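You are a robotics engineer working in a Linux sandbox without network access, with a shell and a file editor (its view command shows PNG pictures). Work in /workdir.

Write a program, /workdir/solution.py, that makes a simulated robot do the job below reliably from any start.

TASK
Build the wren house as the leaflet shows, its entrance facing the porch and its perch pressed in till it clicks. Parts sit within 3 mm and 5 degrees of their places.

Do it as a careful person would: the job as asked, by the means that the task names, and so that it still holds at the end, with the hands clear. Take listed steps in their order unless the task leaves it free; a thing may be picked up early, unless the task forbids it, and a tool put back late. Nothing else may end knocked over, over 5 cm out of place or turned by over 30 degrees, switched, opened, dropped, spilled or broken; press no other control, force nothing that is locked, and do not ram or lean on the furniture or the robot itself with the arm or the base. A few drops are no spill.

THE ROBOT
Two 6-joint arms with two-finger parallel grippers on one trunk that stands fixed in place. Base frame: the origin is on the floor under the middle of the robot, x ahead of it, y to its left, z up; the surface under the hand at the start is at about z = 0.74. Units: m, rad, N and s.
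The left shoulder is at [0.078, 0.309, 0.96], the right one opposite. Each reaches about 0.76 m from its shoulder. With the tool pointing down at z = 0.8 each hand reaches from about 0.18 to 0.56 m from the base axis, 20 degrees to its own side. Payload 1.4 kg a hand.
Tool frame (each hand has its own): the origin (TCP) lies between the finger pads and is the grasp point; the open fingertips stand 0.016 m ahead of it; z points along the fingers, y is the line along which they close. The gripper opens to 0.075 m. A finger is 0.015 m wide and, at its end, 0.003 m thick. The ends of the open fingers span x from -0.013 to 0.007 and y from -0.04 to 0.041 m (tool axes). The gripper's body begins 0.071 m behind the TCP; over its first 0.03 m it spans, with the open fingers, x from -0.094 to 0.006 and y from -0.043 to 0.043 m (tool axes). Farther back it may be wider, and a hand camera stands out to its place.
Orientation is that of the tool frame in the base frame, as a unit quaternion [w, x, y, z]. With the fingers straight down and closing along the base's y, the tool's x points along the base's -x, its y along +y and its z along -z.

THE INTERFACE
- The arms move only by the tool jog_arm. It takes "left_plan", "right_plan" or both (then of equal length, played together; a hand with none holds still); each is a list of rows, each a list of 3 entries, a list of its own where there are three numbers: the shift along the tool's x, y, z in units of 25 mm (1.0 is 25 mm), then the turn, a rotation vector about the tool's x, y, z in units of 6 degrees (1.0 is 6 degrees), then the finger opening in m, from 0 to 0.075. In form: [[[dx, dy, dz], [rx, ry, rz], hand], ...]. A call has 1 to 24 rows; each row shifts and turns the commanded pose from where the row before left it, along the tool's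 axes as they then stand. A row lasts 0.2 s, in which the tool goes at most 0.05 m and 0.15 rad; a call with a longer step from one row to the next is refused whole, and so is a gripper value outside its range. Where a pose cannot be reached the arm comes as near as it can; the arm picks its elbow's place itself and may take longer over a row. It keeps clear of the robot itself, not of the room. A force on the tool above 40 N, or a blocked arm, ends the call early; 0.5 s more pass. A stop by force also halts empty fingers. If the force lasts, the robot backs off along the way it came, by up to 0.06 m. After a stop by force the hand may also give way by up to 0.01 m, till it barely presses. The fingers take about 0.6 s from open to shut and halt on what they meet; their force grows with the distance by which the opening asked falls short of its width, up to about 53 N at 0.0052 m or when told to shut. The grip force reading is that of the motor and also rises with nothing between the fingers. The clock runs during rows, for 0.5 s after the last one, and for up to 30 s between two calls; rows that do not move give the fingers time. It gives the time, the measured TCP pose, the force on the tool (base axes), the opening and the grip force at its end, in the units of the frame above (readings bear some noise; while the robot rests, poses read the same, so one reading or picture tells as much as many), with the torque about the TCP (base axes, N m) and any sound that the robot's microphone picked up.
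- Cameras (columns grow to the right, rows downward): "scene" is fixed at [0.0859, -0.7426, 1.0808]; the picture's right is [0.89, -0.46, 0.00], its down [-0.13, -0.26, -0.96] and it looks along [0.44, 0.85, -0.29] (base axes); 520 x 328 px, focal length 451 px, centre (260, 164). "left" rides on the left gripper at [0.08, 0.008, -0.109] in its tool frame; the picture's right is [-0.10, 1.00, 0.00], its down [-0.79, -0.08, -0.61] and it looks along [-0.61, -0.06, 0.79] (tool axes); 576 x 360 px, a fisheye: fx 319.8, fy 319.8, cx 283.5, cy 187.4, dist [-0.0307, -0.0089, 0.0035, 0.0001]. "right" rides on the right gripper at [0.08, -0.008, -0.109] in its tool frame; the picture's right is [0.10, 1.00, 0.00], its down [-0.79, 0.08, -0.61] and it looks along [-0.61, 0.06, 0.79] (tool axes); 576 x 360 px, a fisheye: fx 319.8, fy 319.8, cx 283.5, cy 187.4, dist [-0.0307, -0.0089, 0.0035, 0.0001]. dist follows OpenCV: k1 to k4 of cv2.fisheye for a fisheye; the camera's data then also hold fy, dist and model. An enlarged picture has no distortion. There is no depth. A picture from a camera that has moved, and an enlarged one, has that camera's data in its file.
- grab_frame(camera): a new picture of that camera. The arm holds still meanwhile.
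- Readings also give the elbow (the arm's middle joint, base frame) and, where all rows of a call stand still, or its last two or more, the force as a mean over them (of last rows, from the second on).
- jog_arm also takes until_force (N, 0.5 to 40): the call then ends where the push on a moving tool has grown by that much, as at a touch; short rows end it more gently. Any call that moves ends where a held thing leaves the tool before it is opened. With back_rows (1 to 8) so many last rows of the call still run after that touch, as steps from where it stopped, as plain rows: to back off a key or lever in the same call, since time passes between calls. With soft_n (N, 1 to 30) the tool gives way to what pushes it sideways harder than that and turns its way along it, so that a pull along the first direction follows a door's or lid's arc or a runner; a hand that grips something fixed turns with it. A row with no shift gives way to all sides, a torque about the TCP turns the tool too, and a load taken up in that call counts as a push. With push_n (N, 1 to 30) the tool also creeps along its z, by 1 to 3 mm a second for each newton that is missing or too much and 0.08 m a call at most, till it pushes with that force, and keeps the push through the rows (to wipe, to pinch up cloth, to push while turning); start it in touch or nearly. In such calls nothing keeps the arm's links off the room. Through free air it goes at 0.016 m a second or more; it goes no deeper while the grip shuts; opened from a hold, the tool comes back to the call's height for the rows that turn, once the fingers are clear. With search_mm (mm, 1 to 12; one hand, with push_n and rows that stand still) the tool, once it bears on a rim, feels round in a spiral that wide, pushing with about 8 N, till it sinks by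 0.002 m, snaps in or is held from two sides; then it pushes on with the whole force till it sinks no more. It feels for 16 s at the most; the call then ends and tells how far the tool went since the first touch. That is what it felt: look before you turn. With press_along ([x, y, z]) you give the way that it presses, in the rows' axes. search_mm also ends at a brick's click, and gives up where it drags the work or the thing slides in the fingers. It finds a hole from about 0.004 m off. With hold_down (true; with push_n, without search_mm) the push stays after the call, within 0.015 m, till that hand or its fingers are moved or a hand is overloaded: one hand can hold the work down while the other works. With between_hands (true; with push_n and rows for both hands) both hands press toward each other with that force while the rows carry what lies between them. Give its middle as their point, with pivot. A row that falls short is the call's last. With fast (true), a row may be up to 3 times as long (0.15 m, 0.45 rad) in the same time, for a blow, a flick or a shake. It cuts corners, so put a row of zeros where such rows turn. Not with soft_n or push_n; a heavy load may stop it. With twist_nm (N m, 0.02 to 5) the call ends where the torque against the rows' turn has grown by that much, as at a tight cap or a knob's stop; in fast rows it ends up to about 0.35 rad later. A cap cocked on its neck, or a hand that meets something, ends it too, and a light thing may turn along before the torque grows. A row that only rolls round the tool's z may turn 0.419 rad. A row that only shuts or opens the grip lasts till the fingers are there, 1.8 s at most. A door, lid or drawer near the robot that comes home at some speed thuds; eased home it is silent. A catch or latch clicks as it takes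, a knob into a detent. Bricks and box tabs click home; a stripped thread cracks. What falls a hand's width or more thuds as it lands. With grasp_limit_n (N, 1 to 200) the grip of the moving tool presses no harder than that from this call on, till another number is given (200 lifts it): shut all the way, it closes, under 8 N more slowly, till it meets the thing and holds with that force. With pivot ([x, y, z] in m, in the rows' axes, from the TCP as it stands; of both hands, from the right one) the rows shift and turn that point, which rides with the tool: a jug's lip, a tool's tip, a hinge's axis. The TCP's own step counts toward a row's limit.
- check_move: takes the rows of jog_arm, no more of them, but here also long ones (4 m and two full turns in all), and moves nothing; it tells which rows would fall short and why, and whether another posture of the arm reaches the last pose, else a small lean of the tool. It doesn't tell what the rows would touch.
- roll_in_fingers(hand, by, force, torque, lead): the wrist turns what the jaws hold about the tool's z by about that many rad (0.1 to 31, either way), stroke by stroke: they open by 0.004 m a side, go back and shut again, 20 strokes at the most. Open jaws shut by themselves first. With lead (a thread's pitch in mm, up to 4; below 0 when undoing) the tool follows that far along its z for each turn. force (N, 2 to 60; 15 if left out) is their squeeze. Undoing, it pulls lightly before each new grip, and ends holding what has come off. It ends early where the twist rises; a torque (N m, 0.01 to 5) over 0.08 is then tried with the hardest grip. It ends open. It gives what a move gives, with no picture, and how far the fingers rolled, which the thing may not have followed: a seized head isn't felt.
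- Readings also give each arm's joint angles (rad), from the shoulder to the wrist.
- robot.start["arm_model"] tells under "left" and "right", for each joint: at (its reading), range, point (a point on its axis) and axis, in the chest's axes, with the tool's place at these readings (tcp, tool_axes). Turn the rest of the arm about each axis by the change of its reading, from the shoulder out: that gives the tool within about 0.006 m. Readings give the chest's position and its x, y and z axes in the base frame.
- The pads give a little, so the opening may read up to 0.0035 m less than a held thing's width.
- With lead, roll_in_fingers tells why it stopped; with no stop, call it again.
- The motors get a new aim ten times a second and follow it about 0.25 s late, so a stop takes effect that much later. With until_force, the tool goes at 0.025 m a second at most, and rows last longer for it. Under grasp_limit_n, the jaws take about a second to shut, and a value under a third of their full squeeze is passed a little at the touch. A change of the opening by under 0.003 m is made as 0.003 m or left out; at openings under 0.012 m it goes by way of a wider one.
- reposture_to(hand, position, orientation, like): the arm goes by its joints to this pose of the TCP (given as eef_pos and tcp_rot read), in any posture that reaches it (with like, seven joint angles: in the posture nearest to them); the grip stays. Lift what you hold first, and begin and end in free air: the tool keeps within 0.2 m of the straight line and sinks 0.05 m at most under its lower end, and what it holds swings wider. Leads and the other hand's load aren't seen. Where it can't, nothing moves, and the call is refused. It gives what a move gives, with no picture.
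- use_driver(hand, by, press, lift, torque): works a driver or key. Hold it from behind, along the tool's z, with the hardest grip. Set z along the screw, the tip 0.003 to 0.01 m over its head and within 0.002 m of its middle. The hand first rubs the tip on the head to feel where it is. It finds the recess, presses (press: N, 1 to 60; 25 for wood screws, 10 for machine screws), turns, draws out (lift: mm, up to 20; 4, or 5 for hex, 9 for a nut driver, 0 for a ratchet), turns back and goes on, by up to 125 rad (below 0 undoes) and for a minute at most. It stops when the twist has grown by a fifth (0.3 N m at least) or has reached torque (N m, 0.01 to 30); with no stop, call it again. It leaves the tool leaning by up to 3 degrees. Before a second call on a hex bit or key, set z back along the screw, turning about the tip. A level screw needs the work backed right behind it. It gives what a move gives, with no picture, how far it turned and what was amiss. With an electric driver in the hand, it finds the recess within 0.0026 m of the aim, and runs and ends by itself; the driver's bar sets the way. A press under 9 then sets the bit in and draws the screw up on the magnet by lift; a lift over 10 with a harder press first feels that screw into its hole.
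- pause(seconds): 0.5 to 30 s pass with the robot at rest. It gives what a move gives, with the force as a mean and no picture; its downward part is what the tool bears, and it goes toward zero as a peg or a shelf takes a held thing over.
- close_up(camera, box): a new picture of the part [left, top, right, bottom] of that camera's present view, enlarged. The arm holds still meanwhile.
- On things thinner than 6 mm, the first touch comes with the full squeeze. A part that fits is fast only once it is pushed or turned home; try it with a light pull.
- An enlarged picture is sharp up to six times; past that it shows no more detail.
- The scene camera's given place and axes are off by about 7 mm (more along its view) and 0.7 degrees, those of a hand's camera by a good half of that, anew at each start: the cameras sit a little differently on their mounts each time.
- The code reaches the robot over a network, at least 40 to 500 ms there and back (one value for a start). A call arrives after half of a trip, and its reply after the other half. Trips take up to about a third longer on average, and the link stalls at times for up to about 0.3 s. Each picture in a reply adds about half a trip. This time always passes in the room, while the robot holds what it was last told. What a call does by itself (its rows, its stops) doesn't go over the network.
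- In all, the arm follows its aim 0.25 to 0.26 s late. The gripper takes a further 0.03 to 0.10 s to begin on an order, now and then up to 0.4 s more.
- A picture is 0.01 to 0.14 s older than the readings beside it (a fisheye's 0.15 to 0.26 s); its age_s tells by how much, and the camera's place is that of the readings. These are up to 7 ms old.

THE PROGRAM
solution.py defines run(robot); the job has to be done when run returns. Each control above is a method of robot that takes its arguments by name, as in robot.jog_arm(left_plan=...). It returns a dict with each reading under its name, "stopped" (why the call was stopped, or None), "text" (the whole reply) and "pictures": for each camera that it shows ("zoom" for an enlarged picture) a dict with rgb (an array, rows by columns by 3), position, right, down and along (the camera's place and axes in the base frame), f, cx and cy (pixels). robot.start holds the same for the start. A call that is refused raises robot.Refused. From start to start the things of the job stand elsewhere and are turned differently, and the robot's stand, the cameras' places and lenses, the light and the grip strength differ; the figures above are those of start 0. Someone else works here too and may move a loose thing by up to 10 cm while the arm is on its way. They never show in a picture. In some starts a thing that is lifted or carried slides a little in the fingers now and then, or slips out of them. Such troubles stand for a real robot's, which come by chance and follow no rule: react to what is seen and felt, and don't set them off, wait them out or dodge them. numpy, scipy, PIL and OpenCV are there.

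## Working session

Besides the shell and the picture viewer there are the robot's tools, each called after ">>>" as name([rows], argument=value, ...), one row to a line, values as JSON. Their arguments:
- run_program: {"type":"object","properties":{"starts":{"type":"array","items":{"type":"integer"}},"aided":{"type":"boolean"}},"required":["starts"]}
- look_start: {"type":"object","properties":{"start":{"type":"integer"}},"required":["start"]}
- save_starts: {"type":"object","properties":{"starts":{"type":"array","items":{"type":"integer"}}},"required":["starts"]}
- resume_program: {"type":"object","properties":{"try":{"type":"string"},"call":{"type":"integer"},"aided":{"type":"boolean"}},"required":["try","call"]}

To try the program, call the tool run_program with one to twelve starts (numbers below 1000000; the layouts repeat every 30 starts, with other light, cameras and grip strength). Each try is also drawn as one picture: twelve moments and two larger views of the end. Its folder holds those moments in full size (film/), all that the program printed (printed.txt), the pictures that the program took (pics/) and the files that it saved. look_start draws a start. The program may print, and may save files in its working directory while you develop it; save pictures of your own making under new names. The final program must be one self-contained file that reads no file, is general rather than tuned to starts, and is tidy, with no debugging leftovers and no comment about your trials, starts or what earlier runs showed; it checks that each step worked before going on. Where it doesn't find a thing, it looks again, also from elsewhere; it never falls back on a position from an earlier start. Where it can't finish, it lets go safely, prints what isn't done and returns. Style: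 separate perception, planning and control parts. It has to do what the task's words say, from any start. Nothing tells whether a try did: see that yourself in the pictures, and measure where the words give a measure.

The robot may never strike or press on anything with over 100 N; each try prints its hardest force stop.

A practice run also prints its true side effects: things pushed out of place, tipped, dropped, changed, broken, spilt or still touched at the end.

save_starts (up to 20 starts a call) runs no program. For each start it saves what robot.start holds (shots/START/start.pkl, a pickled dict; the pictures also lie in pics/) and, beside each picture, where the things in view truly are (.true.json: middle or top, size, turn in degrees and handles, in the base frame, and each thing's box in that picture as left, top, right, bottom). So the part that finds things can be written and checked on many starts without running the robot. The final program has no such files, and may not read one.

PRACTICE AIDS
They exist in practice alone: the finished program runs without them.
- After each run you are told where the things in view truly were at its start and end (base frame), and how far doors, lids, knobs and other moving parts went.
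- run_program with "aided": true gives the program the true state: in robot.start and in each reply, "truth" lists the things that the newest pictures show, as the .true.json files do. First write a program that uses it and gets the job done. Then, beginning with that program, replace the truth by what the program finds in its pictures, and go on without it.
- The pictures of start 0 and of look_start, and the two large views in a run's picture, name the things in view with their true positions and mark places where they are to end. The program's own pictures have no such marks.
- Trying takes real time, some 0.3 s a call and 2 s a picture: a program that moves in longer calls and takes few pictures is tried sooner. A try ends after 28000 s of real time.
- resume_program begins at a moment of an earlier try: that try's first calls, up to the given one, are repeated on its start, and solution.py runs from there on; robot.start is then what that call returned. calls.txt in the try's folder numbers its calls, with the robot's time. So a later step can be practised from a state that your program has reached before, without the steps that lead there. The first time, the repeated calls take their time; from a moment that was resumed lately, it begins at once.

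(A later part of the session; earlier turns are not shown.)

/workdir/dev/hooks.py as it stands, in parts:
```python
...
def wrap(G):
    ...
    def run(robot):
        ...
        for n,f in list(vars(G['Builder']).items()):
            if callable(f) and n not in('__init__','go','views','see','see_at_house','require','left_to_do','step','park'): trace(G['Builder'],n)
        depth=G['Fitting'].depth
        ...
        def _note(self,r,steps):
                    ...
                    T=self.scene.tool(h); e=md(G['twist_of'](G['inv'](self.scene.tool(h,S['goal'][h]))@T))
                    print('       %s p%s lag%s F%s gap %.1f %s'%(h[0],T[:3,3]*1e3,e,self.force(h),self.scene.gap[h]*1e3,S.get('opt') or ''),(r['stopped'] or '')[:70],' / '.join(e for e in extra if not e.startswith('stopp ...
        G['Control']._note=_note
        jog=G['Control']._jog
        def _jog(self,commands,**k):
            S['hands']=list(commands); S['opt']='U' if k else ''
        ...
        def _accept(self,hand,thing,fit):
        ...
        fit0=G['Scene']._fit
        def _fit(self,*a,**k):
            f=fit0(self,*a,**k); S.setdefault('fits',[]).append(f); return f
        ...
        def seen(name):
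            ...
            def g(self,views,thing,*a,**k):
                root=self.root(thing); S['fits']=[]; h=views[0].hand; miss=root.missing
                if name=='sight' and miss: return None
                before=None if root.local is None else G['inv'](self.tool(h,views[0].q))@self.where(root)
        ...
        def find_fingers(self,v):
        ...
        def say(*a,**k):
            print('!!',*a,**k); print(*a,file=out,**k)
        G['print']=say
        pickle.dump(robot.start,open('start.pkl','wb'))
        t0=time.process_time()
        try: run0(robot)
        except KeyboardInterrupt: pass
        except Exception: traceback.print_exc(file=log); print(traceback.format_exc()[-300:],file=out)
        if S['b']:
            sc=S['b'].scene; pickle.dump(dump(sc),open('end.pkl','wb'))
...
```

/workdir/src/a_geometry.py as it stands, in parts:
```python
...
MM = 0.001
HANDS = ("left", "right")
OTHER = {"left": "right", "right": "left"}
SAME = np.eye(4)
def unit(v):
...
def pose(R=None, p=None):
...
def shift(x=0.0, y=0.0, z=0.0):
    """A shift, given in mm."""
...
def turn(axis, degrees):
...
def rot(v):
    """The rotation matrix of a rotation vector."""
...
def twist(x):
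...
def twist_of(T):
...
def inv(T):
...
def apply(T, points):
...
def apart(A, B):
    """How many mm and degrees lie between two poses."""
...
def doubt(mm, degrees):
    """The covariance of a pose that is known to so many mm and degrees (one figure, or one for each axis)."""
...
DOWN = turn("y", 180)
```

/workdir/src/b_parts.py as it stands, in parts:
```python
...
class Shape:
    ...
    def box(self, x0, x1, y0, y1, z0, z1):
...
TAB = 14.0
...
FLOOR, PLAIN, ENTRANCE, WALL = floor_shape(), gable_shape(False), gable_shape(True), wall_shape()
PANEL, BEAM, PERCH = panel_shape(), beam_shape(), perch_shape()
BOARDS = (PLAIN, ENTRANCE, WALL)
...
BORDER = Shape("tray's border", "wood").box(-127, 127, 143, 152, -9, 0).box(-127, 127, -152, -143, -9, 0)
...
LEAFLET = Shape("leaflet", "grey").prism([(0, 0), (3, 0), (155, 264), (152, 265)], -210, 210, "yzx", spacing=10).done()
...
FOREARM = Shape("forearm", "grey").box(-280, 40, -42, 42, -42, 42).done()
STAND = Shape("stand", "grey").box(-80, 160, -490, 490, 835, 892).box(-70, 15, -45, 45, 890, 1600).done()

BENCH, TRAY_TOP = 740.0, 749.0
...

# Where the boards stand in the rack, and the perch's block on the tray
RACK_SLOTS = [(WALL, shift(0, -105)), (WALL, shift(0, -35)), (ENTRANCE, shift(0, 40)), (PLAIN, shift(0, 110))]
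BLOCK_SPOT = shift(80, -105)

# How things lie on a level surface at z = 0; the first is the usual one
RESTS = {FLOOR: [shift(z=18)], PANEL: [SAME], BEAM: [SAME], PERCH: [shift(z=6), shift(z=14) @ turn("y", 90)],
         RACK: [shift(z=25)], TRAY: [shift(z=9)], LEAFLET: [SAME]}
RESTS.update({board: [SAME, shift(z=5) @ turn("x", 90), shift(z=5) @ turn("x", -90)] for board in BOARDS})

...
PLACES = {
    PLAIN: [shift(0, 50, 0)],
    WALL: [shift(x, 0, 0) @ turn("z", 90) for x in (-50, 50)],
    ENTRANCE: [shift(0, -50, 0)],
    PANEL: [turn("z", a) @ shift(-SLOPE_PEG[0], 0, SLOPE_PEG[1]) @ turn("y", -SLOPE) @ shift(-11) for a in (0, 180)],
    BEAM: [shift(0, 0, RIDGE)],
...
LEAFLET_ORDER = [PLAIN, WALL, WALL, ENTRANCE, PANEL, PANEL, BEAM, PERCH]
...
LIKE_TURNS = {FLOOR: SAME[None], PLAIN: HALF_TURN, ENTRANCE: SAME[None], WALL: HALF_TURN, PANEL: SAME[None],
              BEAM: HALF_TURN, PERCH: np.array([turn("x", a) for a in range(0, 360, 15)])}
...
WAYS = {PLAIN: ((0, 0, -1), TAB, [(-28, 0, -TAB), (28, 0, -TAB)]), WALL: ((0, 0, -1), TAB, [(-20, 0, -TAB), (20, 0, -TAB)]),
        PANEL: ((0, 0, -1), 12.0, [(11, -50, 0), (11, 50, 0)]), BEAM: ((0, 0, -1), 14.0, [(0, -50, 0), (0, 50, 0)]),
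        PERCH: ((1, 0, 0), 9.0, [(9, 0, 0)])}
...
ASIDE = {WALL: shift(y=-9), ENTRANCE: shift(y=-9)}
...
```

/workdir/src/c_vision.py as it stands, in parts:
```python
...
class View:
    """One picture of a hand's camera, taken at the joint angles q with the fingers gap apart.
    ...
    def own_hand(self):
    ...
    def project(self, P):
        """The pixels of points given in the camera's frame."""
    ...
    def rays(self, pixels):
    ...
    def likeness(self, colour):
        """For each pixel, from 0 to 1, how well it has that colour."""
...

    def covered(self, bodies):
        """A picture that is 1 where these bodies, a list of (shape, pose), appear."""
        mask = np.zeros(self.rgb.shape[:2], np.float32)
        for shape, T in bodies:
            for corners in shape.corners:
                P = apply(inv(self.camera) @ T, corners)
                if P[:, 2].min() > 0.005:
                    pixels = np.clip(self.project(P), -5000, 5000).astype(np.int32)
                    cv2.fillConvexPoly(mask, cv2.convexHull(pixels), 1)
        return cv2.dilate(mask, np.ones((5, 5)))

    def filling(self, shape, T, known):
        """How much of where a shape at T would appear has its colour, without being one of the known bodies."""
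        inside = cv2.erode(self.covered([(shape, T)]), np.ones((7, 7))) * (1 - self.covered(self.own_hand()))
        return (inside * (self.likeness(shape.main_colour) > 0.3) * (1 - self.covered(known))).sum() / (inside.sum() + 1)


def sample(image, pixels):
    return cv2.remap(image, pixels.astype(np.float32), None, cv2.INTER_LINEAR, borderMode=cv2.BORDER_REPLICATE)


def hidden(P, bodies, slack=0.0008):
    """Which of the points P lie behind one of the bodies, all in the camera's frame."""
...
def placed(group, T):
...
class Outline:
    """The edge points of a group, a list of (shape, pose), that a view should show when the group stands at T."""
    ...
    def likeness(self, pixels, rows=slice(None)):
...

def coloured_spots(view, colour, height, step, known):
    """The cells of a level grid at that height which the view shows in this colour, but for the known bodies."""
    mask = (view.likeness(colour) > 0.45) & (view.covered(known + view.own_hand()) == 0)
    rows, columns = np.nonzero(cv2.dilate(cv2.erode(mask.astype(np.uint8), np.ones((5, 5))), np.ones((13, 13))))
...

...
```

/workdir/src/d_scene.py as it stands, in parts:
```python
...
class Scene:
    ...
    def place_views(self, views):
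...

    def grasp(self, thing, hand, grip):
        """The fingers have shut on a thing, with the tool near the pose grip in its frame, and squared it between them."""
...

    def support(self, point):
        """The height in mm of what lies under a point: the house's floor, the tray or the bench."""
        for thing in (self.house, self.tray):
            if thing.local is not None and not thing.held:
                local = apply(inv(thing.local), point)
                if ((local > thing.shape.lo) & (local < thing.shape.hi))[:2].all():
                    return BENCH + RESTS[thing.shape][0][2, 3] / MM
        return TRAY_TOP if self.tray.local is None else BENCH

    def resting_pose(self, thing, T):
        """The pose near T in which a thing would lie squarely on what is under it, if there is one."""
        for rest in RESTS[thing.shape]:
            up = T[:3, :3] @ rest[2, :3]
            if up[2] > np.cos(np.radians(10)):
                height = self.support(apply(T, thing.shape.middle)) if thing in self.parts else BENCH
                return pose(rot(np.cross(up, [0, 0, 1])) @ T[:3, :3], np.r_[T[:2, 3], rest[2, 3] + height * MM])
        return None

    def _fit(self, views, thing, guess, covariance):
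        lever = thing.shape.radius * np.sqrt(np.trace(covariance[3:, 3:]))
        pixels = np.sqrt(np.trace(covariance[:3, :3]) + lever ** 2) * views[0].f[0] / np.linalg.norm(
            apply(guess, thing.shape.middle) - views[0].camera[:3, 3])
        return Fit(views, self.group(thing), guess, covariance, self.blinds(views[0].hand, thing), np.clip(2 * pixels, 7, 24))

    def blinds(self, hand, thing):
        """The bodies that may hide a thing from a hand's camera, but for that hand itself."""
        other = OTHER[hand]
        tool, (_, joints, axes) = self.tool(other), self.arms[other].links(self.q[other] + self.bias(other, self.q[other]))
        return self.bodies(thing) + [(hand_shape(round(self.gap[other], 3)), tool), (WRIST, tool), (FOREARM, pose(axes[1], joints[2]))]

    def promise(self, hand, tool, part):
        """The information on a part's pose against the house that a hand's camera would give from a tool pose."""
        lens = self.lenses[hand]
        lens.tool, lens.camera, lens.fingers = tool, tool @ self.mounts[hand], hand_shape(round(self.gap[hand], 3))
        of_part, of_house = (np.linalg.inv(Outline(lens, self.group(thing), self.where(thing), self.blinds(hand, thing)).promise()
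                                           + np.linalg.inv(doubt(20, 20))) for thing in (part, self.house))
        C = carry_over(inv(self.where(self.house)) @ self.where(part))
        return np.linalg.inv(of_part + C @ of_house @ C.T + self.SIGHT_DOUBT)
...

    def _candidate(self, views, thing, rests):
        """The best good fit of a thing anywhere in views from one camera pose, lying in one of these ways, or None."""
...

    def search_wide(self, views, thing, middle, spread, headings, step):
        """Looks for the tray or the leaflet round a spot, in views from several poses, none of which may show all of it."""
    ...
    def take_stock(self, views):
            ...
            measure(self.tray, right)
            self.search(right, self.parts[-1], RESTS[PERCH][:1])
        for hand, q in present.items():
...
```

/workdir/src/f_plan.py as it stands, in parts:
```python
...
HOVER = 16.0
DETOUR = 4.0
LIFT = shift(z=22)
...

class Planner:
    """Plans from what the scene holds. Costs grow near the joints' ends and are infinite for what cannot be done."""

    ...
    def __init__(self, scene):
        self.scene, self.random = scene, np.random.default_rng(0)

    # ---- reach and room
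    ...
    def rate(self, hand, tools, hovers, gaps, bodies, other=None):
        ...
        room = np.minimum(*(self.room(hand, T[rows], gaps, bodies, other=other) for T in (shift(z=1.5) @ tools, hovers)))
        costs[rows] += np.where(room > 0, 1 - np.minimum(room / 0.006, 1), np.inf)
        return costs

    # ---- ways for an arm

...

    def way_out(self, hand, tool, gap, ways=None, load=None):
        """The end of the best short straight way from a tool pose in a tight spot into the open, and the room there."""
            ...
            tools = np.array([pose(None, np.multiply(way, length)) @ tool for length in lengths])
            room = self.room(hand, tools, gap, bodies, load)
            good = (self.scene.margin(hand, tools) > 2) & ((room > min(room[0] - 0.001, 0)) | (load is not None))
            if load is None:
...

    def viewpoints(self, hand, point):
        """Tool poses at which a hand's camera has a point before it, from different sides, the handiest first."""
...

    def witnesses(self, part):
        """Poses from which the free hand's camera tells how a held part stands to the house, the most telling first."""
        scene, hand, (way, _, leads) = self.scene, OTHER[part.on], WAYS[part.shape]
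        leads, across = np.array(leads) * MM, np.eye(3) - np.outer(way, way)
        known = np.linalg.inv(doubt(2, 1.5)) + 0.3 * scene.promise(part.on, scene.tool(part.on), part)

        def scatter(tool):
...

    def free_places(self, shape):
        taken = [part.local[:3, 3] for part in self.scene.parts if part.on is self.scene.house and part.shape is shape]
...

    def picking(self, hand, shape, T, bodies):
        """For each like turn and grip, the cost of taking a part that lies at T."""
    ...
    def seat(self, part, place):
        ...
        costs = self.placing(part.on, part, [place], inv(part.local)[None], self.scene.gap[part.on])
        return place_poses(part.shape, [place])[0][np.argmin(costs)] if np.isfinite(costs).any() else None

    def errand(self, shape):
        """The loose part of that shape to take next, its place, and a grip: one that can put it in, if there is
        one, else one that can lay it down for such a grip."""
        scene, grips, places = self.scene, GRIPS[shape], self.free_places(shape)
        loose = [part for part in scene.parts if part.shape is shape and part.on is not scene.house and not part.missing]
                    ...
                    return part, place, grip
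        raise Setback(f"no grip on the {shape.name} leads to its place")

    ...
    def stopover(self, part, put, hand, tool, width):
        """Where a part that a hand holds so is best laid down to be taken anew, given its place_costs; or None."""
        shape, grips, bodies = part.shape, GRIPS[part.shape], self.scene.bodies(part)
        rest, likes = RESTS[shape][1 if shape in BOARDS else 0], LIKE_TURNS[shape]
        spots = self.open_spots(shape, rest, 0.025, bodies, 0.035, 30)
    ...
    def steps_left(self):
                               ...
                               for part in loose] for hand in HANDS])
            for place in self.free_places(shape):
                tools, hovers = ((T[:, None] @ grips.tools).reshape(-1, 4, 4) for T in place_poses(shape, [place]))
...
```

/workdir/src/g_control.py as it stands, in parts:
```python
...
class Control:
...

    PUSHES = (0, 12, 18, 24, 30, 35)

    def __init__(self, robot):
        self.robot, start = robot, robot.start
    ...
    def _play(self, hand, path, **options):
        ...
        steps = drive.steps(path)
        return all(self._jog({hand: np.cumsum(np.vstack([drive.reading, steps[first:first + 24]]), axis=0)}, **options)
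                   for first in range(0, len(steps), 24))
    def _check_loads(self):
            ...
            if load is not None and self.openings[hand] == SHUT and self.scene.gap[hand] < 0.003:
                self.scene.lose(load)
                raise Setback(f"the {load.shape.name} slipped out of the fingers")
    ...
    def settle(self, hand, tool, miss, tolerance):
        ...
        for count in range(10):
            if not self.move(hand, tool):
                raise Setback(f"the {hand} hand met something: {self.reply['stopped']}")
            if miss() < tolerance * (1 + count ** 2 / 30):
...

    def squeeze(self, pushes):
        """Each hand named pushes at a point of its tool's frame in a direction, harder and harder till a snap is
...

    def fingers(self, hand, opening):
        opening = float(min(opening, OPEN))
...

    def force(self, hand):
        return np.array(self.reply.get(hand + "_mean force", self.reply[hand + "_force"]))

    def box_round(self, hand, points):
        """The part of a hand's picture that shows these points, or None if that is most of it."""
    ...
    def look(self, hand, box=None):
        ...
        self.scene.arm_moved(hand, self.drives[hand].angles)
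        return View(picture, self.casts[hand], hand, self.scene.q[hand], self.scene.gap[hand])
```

View /tmp/m.png

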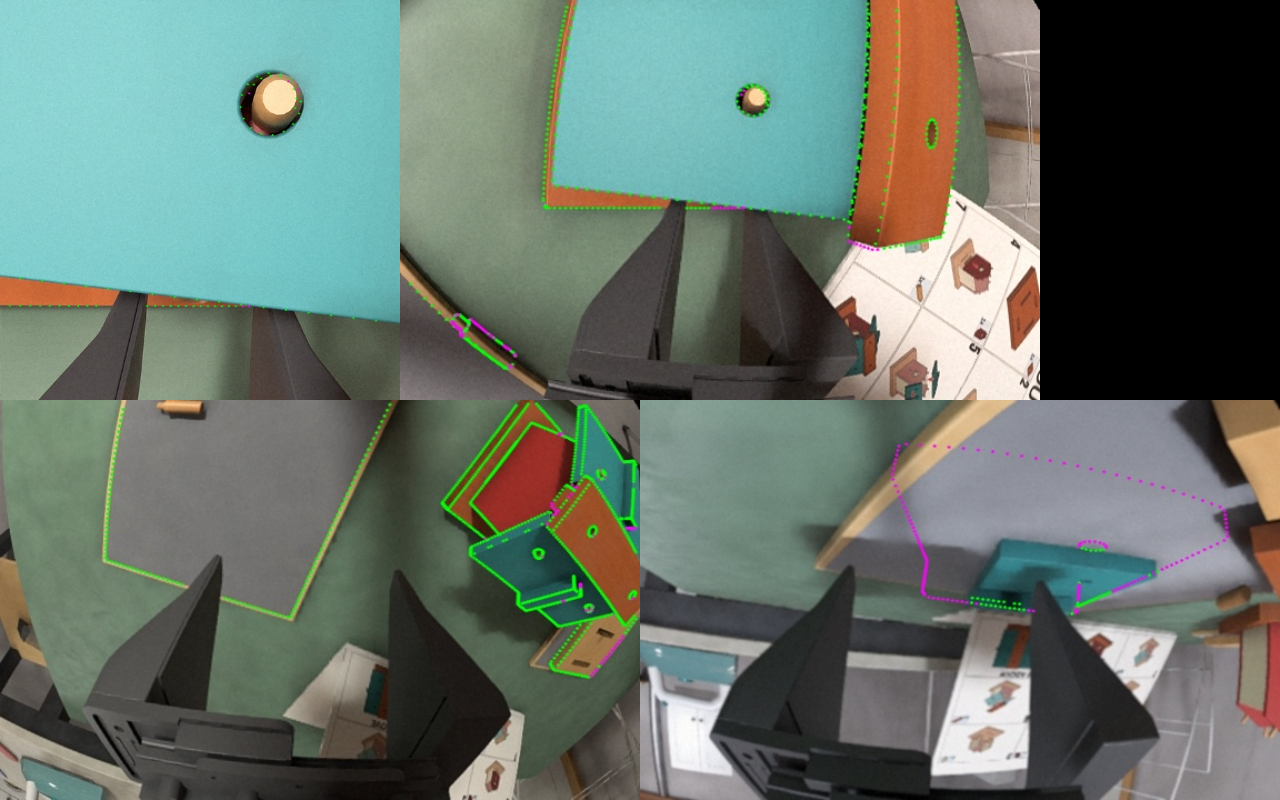

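```bash
cd /workdir/src; cp -r /workdir/src /workdir/dev/src_022; python - <<'E'
import re
def edit(f,pairs):
    s=open(f).read()
    for a,b in pairs:
        if isinstance(a,tuple):
            i=s.index(a[0]); j=s.index(a[1],i) if a[1] else len(s); s=s[:i]+b+s[j:]
        else:
            assert s.count(a)==1,(f,a,s.count(a)); s=s.replace(a,b)
    open(f,'w').write(s)
open('/workdir/dev/ed.py','w').write('''def edit(f,pairs):
    f='/workdir/src/'+f; s=open(f).read()
    for a,b in pairs:
        if isinstance(a,tuple):
            assert s.count(a[0])==1,(f,a[0],s.count(a[0]))
            i=s.index(a[0]); j=s.index(a[1],i) if a[1] else len(s); s=s[:i]+b+s[j:]
        else:
            assert s.count(a)==1,(f,a,s.count(a)); s=s.replace(a,b)
    open(f,'w').write(s)
''')
edit('b_parts.py',[('box(-80, 160, -490, 490, 835, 892)','box(-80, 170, -500, 500, 827, 900)'),
 ('RESTS.update({board: [SAME, shift(z=5)','RESTS.update({board: [shift(z=TAB), shift(z=5)'),
 ('PERCH: [shift(z=6), shift(z=14) @ turn("y", 90)],','PERCH: [shift(z=6)],'),
 ('# Where the boards stand in the rack, and the perch\'s block on the tray','# Where the boards stand in the rack, the perch\'s block on the tray, and the perch in its block'),
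 ('BLOCK_SPOT = shift(80, -105)','BLOCK_SPOT, IN_BLOCK = shift(80, -105), shift(z=14) @ turn("y", 90)'),
])
edit('c_vision.py',[(('    def covered(self, bodies):','def sample('),'''    def covered(self, bodies):
        """A picture that is 1 where these bodies, a list of (shape, pose), appear."""
        rows, columns = np.mgrid[0.5:self.size[1]:2, 0.5:self.size[0]:2]
        if "rays" not in self._maps:
            self._maps["rays"] = self.rays(np.c_[columns.ravel(), rows.ravel()])
        mask = hidden(2 * self._maps["rays"], placed(bodies, inv(self.camera)), 0).reshape(rows.shape).astype(np.float32)
        return cv2.dilate(cv2.resize(mask, self.rgb.shape[1::-1], interpolation=cv2.INTER_NEAREST), np.ones((5, 5)))

    def filling(self, shape, T, masked):
        """How much of where a shape at T would appear has its colour, outside of a mask."""
        inside = cv2.erode(self.covered([(shape, T)]), np.ones((7, 7))) * (1 - self.covered(self.own_hand()))
        return (inside * (self.likeness(shape.main_colour) > 0.3) * (1 - masked)).sum() / (inside.sum() + 1)

    def shows(self, points, bodies):
        """Which of these points lie well inside the picture, and behind none of the bodies."""
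        P = apply(inv(self.camera), points)
        return self.inside(self.project(P), 20) & ~hidden(P, placed(bodies + self.own_hand(), inv(self.camera)))


'''),
('''def coloured_spots(view, colour, height, step, known):
    """The cells of a level grid at that height which the view shows in this colour, but for the known bodies."""
    mask = (view.likeness(colour) > 0.45) & (view.covered(known + view.own_hand()) == 0)''',
'''def coloured_spots(view, colour, height, step, masked):
    """The cells of a level grid at that height which the view shows in this colour, outside of a mask."""
    mask = (view.likeness(colour) > 0.45) & (masked + view.covered(view.own_hand()) == 0)'''),
])
edit('d_scene.py',[
('''    def grasp(self, thing''','''    def drop(self, thing):
        """A thing has fallen out of a hand; till it is found it is taken to lie straight below."""
        T = self.where(thing)
        fall = apply(T, thing.shape.skin)[:, 2].min() - self.support(T[:3, 3]) * MM
        self.put(thing, None, pose(None, (0, 0, -max(fall, 0))) @ T, doubt(50, 30))
        thing.missing = True

    def grasp(self, thing'''),
(('    def support(self','    def _fit(self'),'''    def support(self, point):
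        """The height in mm of what lies under a point: the house's floor, the tray, the rack or the bench."""
        for thing in (self.house, self.tray, self.rack):
            if thing.local is not None and not thing.held:
                local = apply(inv(thing.local), point)
                tops = [c[:, 2].max() for c in thing.shape.corners if ((local > c.min(0)) & (local < c.max(0)))[:2].all()]
                if tops:
                    return BENCH + (RESTS[thing.shape][0][2, 3] + max(tops)) / MM
        return TRAY_TOP if self.tray.local is None else BENCH

    def free_places(self, shape):
        taken = [part.local[:3, 3] for part in self.parts if part.on is self.house and part.shape is shape]
        return [place for place in PLACES[shape] if not any(np.allclose(place[:3, 3], spot) for spot in taken)]

    def sockets(self, thing):
        """The poses in which a part could sit in the rack, in its block or in the house."""
        if thing not in self.parts:
            return []
        filled = [part.local for part in self.parts if part.on is self.rack]
        sockets = [(self.house, place) for place in self.free_places(thing.shape)]
        sockets += [(self.rack, slot) for shape, slot in RACK_SLOTS if shape is thing.shape and not any(slot is T for T in filled)]
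        sockets += [(self.tray, BLOCK_SPOT @ IN_BLOCK)] * (thing.shape is PERCH)
        return [self.where(base) @ T for base, T in sockets if not base.missing]

    def resting_pose(self, thing, T):
        """The pose near T in which a thing would lie squarely on what is under it, if there is one."""
        for rest in RESTS[thing.shape]:
            up = T[:3, :3] @ rest[2, :3]
            if thing.shape is PERCH:
                up = unit((0, 0, 1) - T[2, 0] * T[:3, 0] * 0.9999)
                up = np.array([-up[0], -up[1], up[2]]) * -1 * np.array([1, 1, -1])
            if up[2] > np.cos(np.radians(10)):
                height = self.support(apply(T, thing.shape.middle)) if thing in self.parts else BENCH
                return pose(rot(np.cross(up, [0, 0, 1])) @ T[:3, :3], np.r_[T[:2, 3], rest[2, 3] + height * MM])
        return None

'''),
])
s=open('d_scene.py').read()
s=s.replace('''            if thing.shape is PERCH:
                up = unit((0, 0, 1) - T[2, 0] * T[:3, 0] * 0.9999)
                up = np.array([-up[0], -up[1], up[2]]) * -1 * np.array([1, 1, -1])
''','''            if thing.shape is PERCH:
                up = np.cross(T[:3, 0], np.cross((0, 0, 1), T[:3, 0]))
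''')
open('d_scene.py','w').write(s)
edit('d_scene.py',[(('    def _candidate(self','    def search_wide'),'''    def _lying(self, view, thing, rests):
        """The best good fit of a thing anywhere in a view, lying in one of these ways, or None."""
        group = self.group(thing)
        anchor, S = group[-1] if thing is self.rack else group[0]
        alike = (anchor.main_colour, "orange") if anchor is PERCH else (anchor.main_colour,)
        known = [(shape, T) for shape, T in self.bodies(thing) if shape.main_colour in alike or shape is LEAFLET]
        step, guesses, masked = anchor.radius / 10, [], view.covered(known)
        solid = [body for body in known if body[0] is not BORDER]
        for rest in rests:
            rest = shift(z=BENCH if thing in (self.house, self.rack) else TRAY_TOP - 3) @ rest
            middle = apply(rest @ S, anchor.middle)
            spots = coloured_spots(view, anchor.main_colour, middle[2], step, masked)
            if anchor is PERCH:
                spots = spots[cdist(spots, [near.local[:2, 3] for near in (thing, self.tray) if near.local is not None]).min(1) < 0.25]
            if len(spots) > 12:
                rest = pose(None, -middle * [1, 1, 0]) @ rest
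                headings = np.arange(0, 180 if thing.shape in (FLOOR, PANEL, BEAM) else 360, 12)
                guesses += guess_poses([view], group, rest, spots, headings, step, 6 if anchor is PERCH else 3, solid)
        fits = [self._fit([view], thing, T, level_doubt(T, (1.5 * step / MM, 1.5 * step / MM, 6), (2, 2, 8))) for T in guesses]
        fit = best_fit(fit for fit in fits if view.filling(anchor, fit.pose @ S, masked) > 0.35)
        if fit is None or fit.share < 0.4:
            return None
        fit = best_fit([fit] + [self._fit([view], thing, T, level_doubt(T, 6, (2, 2, 4))) for T in twin_poses(thing.shape, fit.pose)])
        contour = (~Outline(view, group, fit.pose, whole=True).crease).sum()
        return fit if fit.share > 0.65 and fit.count > 0.45 * contour else None

    def _seated(self, view, thing, socket):
        """The fit of a part in one of its sockets, if that is a good one; else None.

        The perch is hard to tell from its block, but the block shows a dark hole without it.
        """
        fit = self._fit([view], thing, socket, doubt(2, 1.5))
        if thing.shape is not PERCH or socket[2, 0] > -0.9:
            return fit if fit.share > 0.75 and fit.count > 40 else None
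        top = apply(socket, np.mgrid[0:1, -12:13:3, -12:13:3].reshape(3, -1).T * MM)
        light = sample(view.rgb, view.project(apply(inv(view.camera), top))[None])[0].max(1)
        return fit if view.shows(top, self.bodies(thing)).all() and light.min() > 0.4 * np.median(light) and fit.share > 0.5 else None

    def search(self, views, thing, rests, sockets=()):
        """Looks for a thing in each of the views: in these sockets, then all over, lying in one of these ways.
        Gives the best fit, or None."""
        self.place_views(views)
        fit = (best_fit(self._seated(view, thing, socket) for view in views for socket in sockets)
               or best_fit(self._lying(view, thing, rests) for view in views))
        if fit is not None:
            self._begin([fit.outlines[0].view])
            self._accept(fit.outlines[0].view.hand, thing, fit)
        return fit

'''),
('self.search(right, self.parts[-1], RESTS[PERCH][:1])','''perch = self.parts[-1]
            if perch.missing:
                self.search(right, perch, RESTS[PERCH], self.sockets(perch)[-1:])'''),
])
edit('f_plan.py',[
(('    def free_places(self','    def picking'),''),
('scene, grips, places = self.scene, GRIPS[shape], self.free_places(shape)','scene, grips, places = self.scene, GRIPS[shape], self.scene.free_places(shape)'),
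('for place in self.free_places(shape):','for place in scene.free_places(shape):'),
('self.scene, self.random = scene, np.random.default_rng(0)','''self.scene, self.random = scene, np.random.default_rng(0)
        self.shunned = {hand: [] for hand in HANDS}'''),
('''        costs[rows] += np.where(room > 0, 1 - np.minimum(room / 0.006, 1), np.inf)
''','''        costs[rows] += np.where(room > 0, 1 - np.minimum(room / 0.006, 1), np.inf)
        for tool in self.shunned[hand]:
            costs += FAILURE * np.maximum(1 - travel(tools, tool) / 0.06, 0)
'''),
('DETOUR = 4.0','DETOUR, FAILURE = 4.0, 3.0'),
('''    """Plans from what the scene holds. Costs grow near the joints' ends and are infinite for what cannot be done."""''',
'''    """Plans from what the scene holds. Costs grow near the joints' ends and near the shunned tool poses, at which
    work has failed; they are infinite for what cannot be done."""'''),
('def way_out(self, hand, tool, gap, ways=None, load=None):','def way_out(self, hand, tool, gap, ways=None, load=None, other=None):'),
('room = self.room(hand, tools, gap, bodies, load)\n            good','room = self.room(hand, tools, gap, bodies, load, other)\n            good'),
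('''    def viewpoints(self''','''    def way_off(self, thing):
        """The direction in which to take a thing away: out of a socket that it is in, else up."""
        T = self.scene.where(thing)
        for socket in self.scene.sockets(thing):
            if np.linalg.norm((T - socket)[:3, 3]) < 0.025 and T[:3, :3] @ WAYS[thing.shape][0] @ socket[:3, :3] @ WAYS[thing.shape][0] > 0.9:
                return -socket[:3, :3] @ WAYS[thing.shape][0]
        return np.array([0, 0, 1.0])

    def viewpoints(self'''),
('''    def witnesses(self, part):
        """Poses from which the free hand's camera tells how a held part stands to the house, the most telling first."""
        scene, hand, (way, _, leads) = self.scene, OTHER[part.on], WAYS[part.shape]
        leads, across = np.array(leads) * MM, np.eye(3) - np.outer(way, way)
        known = np.linalg.inv(doubt(2, 1.5)) + 0.3 * scene.promise(part.on, scene.tool(part.on), part)
''','''    def witnesses(self, hand, part):
        """Poses from which a free hand's camera tells how a part stands to the house, the most telling first."""
        scene, (way, _, leads) = self.scene, WAYS[part.shape]
        leads, across = np.array(leads) * MM, np.eye(3) - np.outer(way, way)
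        known = np.linalg.inv(doubt(2, 1.5)) + 0.3 * scene.promise(OTHER[hand], scene.tool(OTHER[hand]), part)
'''),
('''        return place_poses(part.shape, [place])[0][np.argmin(costs)] if np.isfinite(costs).any() else None''',
 '''        return place_poses(part.shape, [place])[0][np.argmin(costs)] if costs.min() < 3 * FAILURE else None'''),
('''        one, else one that can lay it down for such a grip."""''','''        one, else one that can lay it down for such a grip. None if there is neither."""'''),
('''        raise Setback(f"no grip on the {shape.name} leads to its place")''','''        return None'''),
('''        """Where a part that a hand holds so is best laid down to be taken anew, given its place_costs; or None."""''',
 '''        """Where a part that a hand holds so is best laid down to be taken anew, given its place_costs; or None."""'''),
('RESTS[shape][1 if shape in BOARDS else 0]','RESTS[shape][0]'),
('''class Planner:''','''class Hunt:
    """Spots on the bench, weighted by how likely it is that a missing thing is there."""

    def __init__(self, scene, thing):
        self.scene, self.thing = scene, thing
        grid = np.mgrid[0.2:0.68:0.03, -0.54:0.57:0.03].reshape(2, -1).T
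        self.spots = np.array([(x, y, (scene.support((x, y, 0)) + 8) * MM) for x, y in grid])
        self.nearness = 1 / (1 + (cdist(grid, grid) / 0.05) ** 2) ** 2
        last = next((near.local[:2, 3] for near in (thing, scene.tray) if near.local is not None), grid.mean(0))
        self.weights = 1 / (1 + (np.linalg.norm(grid - last, axis=1) / 0.08) ** 2) ** 2

    def next_spot(self):
        best = np.argmax(self.nearness @ self.weights)
        self.weights *= 1 - 0.5 * self.nearness[best]
        return self.spots[best]

    def searched(self, view):
        near = np.linalg.norm(self.spots - view.camera[:3, 3], axis=1) < 0.42
        self.weights[near & view.shows(self.spots, self.scene.blinds(view.hand, self.thing))] *= 0.25


class Planner:'''),
])
edit('g_control.py',[
('''    PUSHES = (0, 12, 18, 24, 30, 35)

''',''),
('    def _jog(self','    def jog(self'),('all(self._jog(','all(self.jog('),
('self.scene.lose(load)','self.scene.drop(load)'),
('''            if not self.move(hand, tool):
                raise Setback(f"the {hand} hand met something: {self.reply['stopped']}")''',
'''            if not self.move(hand, tool) or self.told("out of reach"):
                raise Setback(f"the {hand} hand does not get to where it should")'''),
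(('    def squeeze(self','    def fingers('),'''    def told(self, *words):
        """Whether the last reply holds one of these words."""
        return any(word in self.reply["text"] for word in words)

'''),
(('    def force(self','    def box_round'),''),
(('        return View(picture, self.casts',None),'''        return View(picture, self.casts[hand], hand, self.scene.q[hand], self.scene.gap[hand])


class Squeeze:
    """Hands that push by the softness of their joints, each at a point of its tool's frame and in a direction."""

    def __init__(self, control, pushes):
        self.control, self.newtons, self.snapped = control, 0, False
        self.rests = {hand: control.drives[hand].reading for hand in pushes}
        self.gives = {hand: control.scene.arms[hand].give(self.rests[hand], *push) for hand, push in pushes.items()}

    def to(self, newtons):
        """Changes the force smoothly. A stop ends the push."""
        if newtons != self.newtons:
            forces = np.r_[np.linspace(self.newtons, newtons, 2 + abs(newtons - self.newtons) // 3), newtons, newtons]
            ran = self.control.jog({hand: rest + np.outer(forces, self.gives[hand]) for hand, rest in self.rests.items()})
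            self.newtons, self.snapped = newtons * ran, self.snapped or self.control.told("snap", "click")
'''),
])
E
cat > h_job.py <<'E'
from g_control import *

# ======================================================================================================================
# The job
# ======================================================================================================================


def overview(x, y, z, heading):
    return shift(x, y, z) @ turn("z", heading) @ DOWN


OVERVIEWS = {"right": [overview(330, -40, 955, 42), overview(415, -220, 960, 10), overview(235, -240, 980, 0)],
             "left": [overview(345, 130, 980, -28), overview(395, 340, 980, 0), overview(250, 340, 995, 0)]}
FINGERTIPS = np.array([(0, -15, 16), (0, 15, 16)]) * MM
PUSHES = (8, 14, 20, 26, 31, 35)


class Builder:
    """Builds the house step by step, and looks after each step whether it worked."""

    STEPS_PER_PART = 24

    def __init__(self, robot):
        self.control = Control(robot)
        self.scene = self.control.scene
        self.planner = Planner(self.scene)
        self.surveys, self.sited, self.place, self.grip, self.setback = 0, False, None, None, None

    # ---- moving

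    def go(self, hand, tool):
        for _ in range(2):
            self.control.follow(hand, self.planner.route(hand, tool))
            if travel(self.scene.tool(hand), tool) < 0.03:
                return
        raise Setback(f"the {hand} arm falls short of its goal")

    def go_to_any(self, hand, tools):
        """Takes a hand to the first of these poses that it gets to; tells whether there was one."""
        for tool in tools:
            try:
                route = self.planner.route(hand, tool)
            except Setback:
                continue
            self.control.follow(hand, route)
            return True
        return False

    def park(self, hand):
        if travel(self.scene.tool(hand), PARKING[hand]) > 0.08:
            self.go(hand, PARKING[hand])

    def withdraw(self, hand, ways=None):
        """Takes a hand, and what it holds, straight out of a tight spot."""
        scene, planner, load = self.scene, self.planner, self.scene.load(hand)
        ways = ways if load is None else [planner.way_off(load)]
        tool = planner.way_out(hand, scene.tool(hand), scene.gap[hand], ways, load, planner.other_arm(hand))[0]
        if travel(tool, scene.tool(hand)) > 0.001:
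            self.control.move(hand, tool)

    @contextmanager
    def working_at(self, hand, tool):
        """A setback in this block makes the planner shun the tool pose."""
        try:
            yield
        except Setback:
            self.planner.shunned[hand].append(tool)
            raise

    # ---- looking

    def views(self, hand, *things):
        """A whole picture of a hand's camera, or an enlarged one where that holds all of the things."""
        points = np.vstack([apply(self.scene.where(thing), thing.shape.skin) for thing in things])
        return [self.control.look(hand, self.control.box_round(hand, points))]

    def require(self, thing, seen):
        if not seen:
            if not thing.held:
                self.scene.lose(thing)
            raise Setback(f"the {thing.shape.name} is not seen where it should be")

    def see(self, hand, thing, twins=False):
        """Measures a thing that should be in view."""
        root = self.scene.root(thing)
        self.require(root, self.scene.sight(self.views(hand, root, thing), thing, twins))

    def see_at_house(self, part, hands):
        """Measures the house and a part at it with the cameras of these hands. Gives those of the two that were seen."""
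        scene, seen = self.scene, set()
        if part.held:
            scene.loosen_load(part.on)
        for hand in hands:
            views = self.views(hand, scene.house, part)
            if scene.sight(views, scene.house):
                seen.add(scene.house)
            if part.shape is PERCH:
                views = self.views(hand, part)
                scene.loosen_house(0.5)
                scene.sight(views, scene.house)
            if scene.sight(views, part):
                seen.add(part)
        return seen

    def watch(self, hand, part):
        """Brings a free hand's camera to bear on a part at the house; tells whether it could."""
        self.control.fingers(hand, OPEN)
        return self.go_to_any(hand, self.planner.witnesses(hand, part)[:3])

    def survey(self):
        """Looks over the bench with both hands, each time from somewhat other poses, and finds the things."""
        views, aside = [], shift(*np.minimum(self.surveys, 1) * self.planner.random.uniform(-25, 25, 3))
        self.surveys += 1
        for hand, tools in OVERVIEWS.items():
            self.park(OTHER[hand])
            self.control.fingers(hand, OPEN)
            measured = self.surveys > 1
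            for tool in tools:
                if self.go_to_any(hand, [aside @ tool, tool]):
                    views.append(self.control.look(hand))
                    measured = measured or self.scene.find_fingers(self.control.look(hand, FINGER_BOX))
        self.scene.take_stock(views)

    def spot(self, hand, hunt):
        """Searches a new picture for a missing thing, and tells whether an enlarged one bears a find out."""
        scene, thing, view = self.scene, hunt.thing, self.control.look(hand)
        for other in (scene.house, scene.rack, scene.tray):
            scene.sight([view], other)
        last = thing.local
        if scene.search([view], thing, RESTS[thing.shape], scene.sockets(thing)):
            if scene.sight(self.views(hand, thing), thing, True):
                return True
            thing.local, thing.missing = last, True
        hunt.searched(view)
        return False

    def find(self, thing):
        """Searches for a thing, again and again where it is likeliest to be."""
        scene, hunt = self.scene, Hunt(self.scene, thing)
        free = [hand for hand in HANDS if scene.load(hand) is None]
        for count in range(14):
            spot = hunt.next_spot()
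            hands = sorted(free, key=lambda hand: np.linalg.norm(scene.tool(hand)[:3, 3] - spot))
            if count == 0 and self.spot(hands[0], hunt):
                return
            for hand in hands:
                self.park(OTHER[hand])
                tools = self.planner.viewpoints(hand, spot)[:4]
                if self.go_to_any(hand, np.roll(tools, -count, axis=0)):
                    self.control.fingers(hand, OPEN)
                    if self.spot(hand, hunt):
                        return
                    break
        raise Setback(f"the {thing.shape.name} is not to be found")

    # ---- taking and letting go

    def take(self, thing, grip):
        """Shuts the fingers on a thing."""
        scene, control, hand = self.scene, self.control, grip.hand

        def miss():
            return np.abs(apply(scene.tool(hand), FINGERTIPS) - apply(scene.where(thing) @ grip.tool, FINGERTIPS)).max()

        self.park(OTHER[hand])
        planned = scene.where(thing) @ grip.tool
        hover = self.planner.way_out(hand, planned, grip.opening)[0]
        with self.working_at(hand, planned):
            control.fingers(hand, min(scene.gap[hand], grip.opening))
            self.go(hand, hover)
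            control.fingers(hand, grip.opening)
            self.see(hand, thing, twins=True)
            tool = scene.where(thing) @ grip.tool
            if travel(planned, tool) > 0.025 or np.linalg.norm((tool - planned)[:3, 3]) > 0.012:
                return
            hover = tool @ inv(planned) @ hover
            control.move(hand, hover, pose(tool[:3, :3], tool[:3, 3] + 0.005 * unit((hover - tool)[:3, 3])), step=0.01)
            self.see(hand, thing)
            if travel(scene.where(thing) @ grip.tool, tool) > 0.015:
                raise Setback(f"the {thing.shape.name} has been moved")
            control.settle(hand, scene.where(thing) @ grip.tool, miss, 0.001)
            control.fingers(hand, SHUT)
            if not -0.0035 < scene.gap[hand] - grip.width < 0.002:
                control.fingers(hand, grip.opening)
                control.move(hand, hover)
                raise Setback(f"the fingers missed the {thing.shape.name}")
        scene.grasp(thing, hand, grip.tool)
        self.grip = grip

    def release(self, thing, opening=None):
        scene, hand = self.scene, thing.on
        scene.put(thing, None, scene.where(thing), doubt(2, 2))
        self.control.fingers(hand, opening or let_go(scene.gap[hand]))

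    def lay_down(self, part, put):
        """Lays a part where it can be taken with a better grip, given the costs of putting it in with each."""
        scene, hand = self.scene, part.on
        self.park(OTHER[hand])
        scene.loosen_load(hand)
        scene.sight(self.views(hand, part), part)
        for grip in (inv(part.local), self.grip.tool):
            T = self.planner.stopover(part, put, hand, grip, scene.gap[hand])
            if T is not None:
                break
        else:
            raise Setback(f"the {part.shape.name} can be laid down nowhere")
        lowest = [apply(resting, part.shape.skin)[:, 2].min() for resting in (T, T @ grip @ part.local)]
        tool = pose(None, (0, 0, max(lowest[0] - lowest[1], 0))) @ T @ grip
        with self.working_at(hand, tool):
            self.go(hand, LIFT @ tool)
            views = [self.control.look(hand)]
            for thing in (scene.tray, scene.house):
                scene.sight(views, thing)
            self.control.move(hand, shift(z=6) @ tool)
            self.control.move(hand, shift(z=-1.5) @ tool, step=0.002)
        self.release(part)
        self.withdraw(hand)

    # ---- the steps

    def lay_floor(self):
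        """Slides the floor to where the hands can build on it, unless it is there."""
        scene, house = self.scene, self.scene.house
        for site in self.planner.sites()[:12]:
            if site is None:
                break
            try:
                grip, path = self.planner.slide(site)
            except Setback:
                continue
            self.take(house, grip)
            if house.held:
                self.control.move(grip.hand, *(shift(z=0.5) @ path @ inv(house.local))[::-3][::-1], step=0.02)
                self.release(house, grip.opening)
                self.withdraw(grip.hand, [(0, 0, 1)])
                self.see(grip.hand, house)
                self.sited = max(apart(scene.where(house), site)) < 10 and self.planner.can_build()
            return
        self.sited = True

    def fetch(self, shape):
        errand = self.planner.errand(shape)
        if errand is None:
            self.sited = self.planner.can_build()
            for part in self.scene.parts:
                if part.shape is shape and part.on is None:
                    self.scene.lose(part)
            raise Setback(f"no grip on the {shape.name} leads to its place")
        part, self.place, grip = errand
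        self.take(part, grip)
        self.withdraw(grip.hand)

    def deliver(self, part):
        """Puts a held part into its place, or lays it down if its grip does not allow that."""
        scene, control, hand, shape = self.scene, self.control, part.on, part.shape
        seat = self.planner.seat(part, self.place)
        if seat is None:
            return self.lay_down(part, self.planner.place_costs(part, self.place))
        fitting, aside = Fitting(scene, part, seat), ASIDE.get(shape, SAME)
        self.park(OTHER[hand])
        with self.working_at(hand, fitting.tool(-fitting.guided)):
            self.go(hand, fitting.tool(HOVER, aside))
            seen = self.see_at_house(part, [hand])
            if travel(scene.tool(hand), fitting.tool(HOVER, aside)) > 0.03:
                return
            hands = [OTHER[hand], hand] if self.watch(OTHER[hand], part) else [hand]
            seen |= self.see_at_house(part, hands)
            for thing in (scene.house, part):
                self.require(thing, thing in seen)
            if travel(scene.tool(hand), fitting.tool(HOVER, aside)) > 0.03:
                return
            control.move(hand, fitting.tool(10, aside), fitting.tool(5, twist(twist_of(aside) / 4)))
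            (self.press if shape is PERCH else self.insert)(fitting, hands)
        self.release(part)
        if shape is PERCH:
            hands = [hand]
        self.check(part, seat, hands)

    def aim(self, fitting, hands, dither):
        """Brings a part's leading points just before their holes."""
        hand = fitting.part.on
        self.see_at_house(fitting.part, hands)
        if travel(self.scene.tool(hand), fitting.tool(5)) > 0.025:
            raise Setback(f"the {fitting.part.shape.name} has slid in the fingers")
        self.control.settle(hand, fitting.tool(2, dither), lambda: fitting.miss(dither), 0.0007)

    def insert(self, fitting, hands):
        """Lowers a part from just before its place into it."""
        shape, hand = fitting.part.shape, fitting.part.on
        for dither in fitting.dithers():
            self.aim(fitting, hands, dither)
            self.control.move(hand, fitting.tool(-fitting.guided - 2, dither), step=0.003, until_force=10)
            self.scene.loosen_house(3 if shape is PANEL else 1)
            if fitting.depth() > fitting.guided - 2.5:
                return
            self.control.move(hand, fitting.tool(5))
        raise Setback(f"the {shape.name} does not go in")

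    def press(self, fitting, hands):
        """Backs the house with the free hand, finds the hole with the perch's tip, and presses it in till it clicks."""
        scene, control, perch = self.scene, self.control, fitting.part
        hand, backer = perch.on, OTHER[perch.on]
        self.see_at_house(perch, hands)
        backing = self.planner.backing(hand, fitting.tool(-fitting.guided))
        control.fingers(backer, SHUT)
        self.go(backer, scene.where(scene.house) @ shift(y=25) @ backing)
        for dither in fitting.dithers():
            scene.sight([control.look(backer)], scene.house)
            control.move(backer, scene.where(scene.house) @ shift(y=3) @ backing)
            control.move(backer, scene.where(scene.house) @ backing, step=0.002)
            scene.loosen_house(1)
            self.aim(fitting, [hand], dither)
            control.move(hand, fitting.tool(-1, dither), step=0.002)
            along = scene.where(scene.house)[:3, 1]
            squeeze = Squeeze(control, {hand: (perch.local[:3, 3], along), backer: (FINGERTIPS.mean(0), -along)})
            for newtons in PUSHES:
                squeeze.to(newtons)
                scene.loosen_house(2)
                self.see_at_house(perch, [hand])
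                if squeeze.snapped or squeeze.newtons < newtons or fitting.depth() < 2:
                    break
            home = squeeze.snapped or newtons == PUSHES[-1] and fitting.depth() > fitting.guided - 0.5
            squeeze.to(0)
            scene.loosen_house(2)
            if home:
                return self.withdraw(backer)
            control.move(hand, fitting.tool(5), step=0.003)
            scene.loosen_house(2)
        raise Setback("the perch does not click")

    def check(self, part, seat, hands):
        """Withdraws the last of these hands from a part that it let go, and looks whether that sits in its place."""
        scene = self.scene
        scene.put(part, None, scene.where(scene.house) @ seat, doubt(2, 2))
        seen = self.see_at_house(part, hands) if part.shape is PERCH else set()
        self.withdraw(hands[-1])
        seen |= self.see_at_house(part, hands)
        for hand in HANDS:
            if part not in seen and self.watch(hand, part):
                seen |= self.see_at_house(part, [hand])
        self.require(part, part in seen)
        mm, degrees = min((apart(scene.where(scene.house) @ seat @ like, scene.where(part)) for like in LIKE_TURNS[part.shape]), key=sum)
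        if mm > 2.5 or degrees > 4 and part.shape is not PERCH:
            raise Setback(f"the {part.shape.name} sits {mm:.1f} mm and {degrees:.1f} degrees off its place")
        scene.attach(part, seat)

    # ---- the whole

    def left_to_do(self):
        left = list(LEAFLET_ORDER)
        for part in self.scene.parts:
            if part.on is self.scene.house:
                left.remove(part.shape)
        return left

    def step(self):
        scene, shape = self.scene, self.left_to_do()[0]
        bases = [scene.house, scene.tray] + [scene.rack] * (shape in BOARDS)
        missing = [thing for thing in bases + [part for part in scene.parts if part.shape is shape] if thing.missing]
        held = [part for part in scene.parts if part.held]
        if any(thing.local is None for thing in (scene.house, scene.rack, scene.tray)):
            self.survey()
        elif missing:
            self.find(missing[0])
        elif held:
            self.deliver(held[0])
        elif not self.sited:
            self.lay_floor()
        else:
            self.fetch(shape)

    def attempt(self, action, *arguments):
        """Does something; tells whether that went without a setback."""
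        try:
            action(*arguments)
        except Setback as setback:
            self.setback = setback
            return False
        return True

    def free_hands(self):
        """Takes both hands out of tight spots."""
        if self.scene.house.held:
            self.release(self.scene.house, self.grip.opening)
        for hand in HANDS:
            self.attempt(self.withdraw, hand)

    def add_part(self):
        """Takes steps till one more part is in its place; tells whether that came about."""
        count = len(self.left_to_do())
        for _ in range(self.STEPS_PER_PART):
            if not self.attempt(self.step):
                self.free_hands()
            if len(self.left_to_do()) < count:
                return True
        return False

    def finish(self):
        """Lays down what is still held and takes the hands away."""
        for part in self.scene.parts:
            if part.held:
                self.attempt(self.lay_down, part, np.zeros((len(HANDS), len(GRIPS[part.shape].costs))))
        self.free_hands()
        for hand in HANDS + HANDS:
            self.attempt(self.park, hand)

    def build(self):
        done = all(self.add_part() for _ in LEAFLET_ORDER)
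        if not done:
            print(f"Not in place: {', '.join(shape.name for shape in self.left_to_do())}. Last setback: {self.setback}.")
        self.finish()


def run(robot):
    Builder(robot).build()
E
sed -i '1s/^/from contextlib import contextmanager\n/' a_geometry.py
cd ../dev; python - <<'E'
s=open('hooks.py').read()
s=s.replace("n not in('__init__','go','views','see','see_at_house','require','left_to_do','step','park')","n in('survey','find','take','release','lay_down','lay_floor','fetch','deliver','insert','press','check','watch','withdraw','finish')")
s=s.replace("self.force(h)","np.array(r.get(h+'_mean force',r[h+'_force']))").replace("G['Control']._jog","G['Control'].jog")
s=s.replace("        G['print']=say\n","""        G['print']=say
        def attempt(self,action,*a):
            try: action(*a)
            except G['Setback'] as e: self.setback=e; say(e); return False
            return True
        G['Builder'].attempt=attempt
""")
open('hooks.py','w').write(s)
E
cat mock.py; cat allplan.sh
```

```text
"""Kinematic stand-in for the robot, to shake out slips in the program's logic (no vision, no contact)."""
from dbg import *
import h_job; from h_job import *
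import study,t_plan
class Mock:
    class Refused(Exception): pass
    def __init__(s,lay):
        s.start=pickle.load(open(f'/workdir/shots/{lay}/start.pkl','rb')); s.T={h:read_pose(s.start,h) for h in HANDS}; s.gap={h:0.075 for h in HANDS}; s.t=0; s.calls=0; s.pics=0
        s.X={h:inv(s.T[h])@camera_of(s.start['pictures'][h]) for h in HANDS}; s.width=0.01; s.nudges=0
    def jog_arm(s,left_plan=None,right_plan=None,**k):
        for h,p in zip(HANDS,(left_plan,right_plan)):
            for d,w,g in p or []:
                assert len(p)<=24 and np.linalg.norm(d)<=2 and np.linalg.norm(w)*np.radians(6)<=0.15 and 0<=g<=0.075,(d,w,g)
                s.T[h]=s.T[h]@twist(np.r_[np.array(d)*0.025,np.array(w)*np.radians(6)]); s.gap[h]=g if g else (s.width if s.who==h else 0)
        s.t+=0.2*len(left_plan or right_plan)+0.8; s.calls+=1; s.nudges+=bool(left_plan and right_plan)
        r=dict(text='snap' if s.nudges==3 else '',stopped=None,time=s.t)
        for h in HANDS:
            x,y,z,w=Rotation.from_matrix(s.T[h][:3,:3]).as_quat(); r.update({h+'_tcp_rot':[w,x,y,z],h+'_eef_pos':s.T[h][:3,3].tolist(),h+'_finger_gap':s.gap[h],h+'_force':[0,0,0]})
        return r
    def grab_frame(s,camera):
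        C=s.T[camera]@s.X[camera]; p=dict(s.start['pictures'][camera],right=C[:3,0],down=C[:3,1],along=C[:3,2],position=C[:3,3]); s.pics+=1
        return dict(pictures={camera:p,'zoom':p})
    def close_up(s,camera,box): return s.grab_frame(camera)
def stock(self,views):
    for a,b in zip(self.things,t_plan.scene_of(LAY).things): a.missing=False; self.covariance[a.rows,a.rows]=1e-6; a.local=b.local
Scene.take_stock=stock; Scene.find_fingers=lambda s,v:True; Scene.sight=lambda s,*a,**k:True
take=Builder.take
def take2(self,thing,grip): self.control.robot.width=grip.width; self.control.robot.who=grip.hand; return take(self,thing,grip)
Builder.take=take2
for LAY in [int(a) for a in sys.argv[1:]]:
    m=Mock(LAY); t0=time.time(); b=Builder(m); b.build(); print(LAY,'left',[s.name for s in b.left_to_do()],'sim %.0f calls %d pics %d cpu %.0f'%(m.t,m.calls,m.pics,time.time()-t0),flush=True)
export OMP_NUM_THREADS=1 OPENBLAS_NUM_THREADS=1
timeout 550 python t_plan.py $(seq 0 14) > /tmp/p1.txt 2>&1 &
timeout 550 python t_plan.py $(seq 15 29) > /tmp/p2.txt 2>&1; wait; cat /tmp/p1.txt /tmp/p2.txt
```

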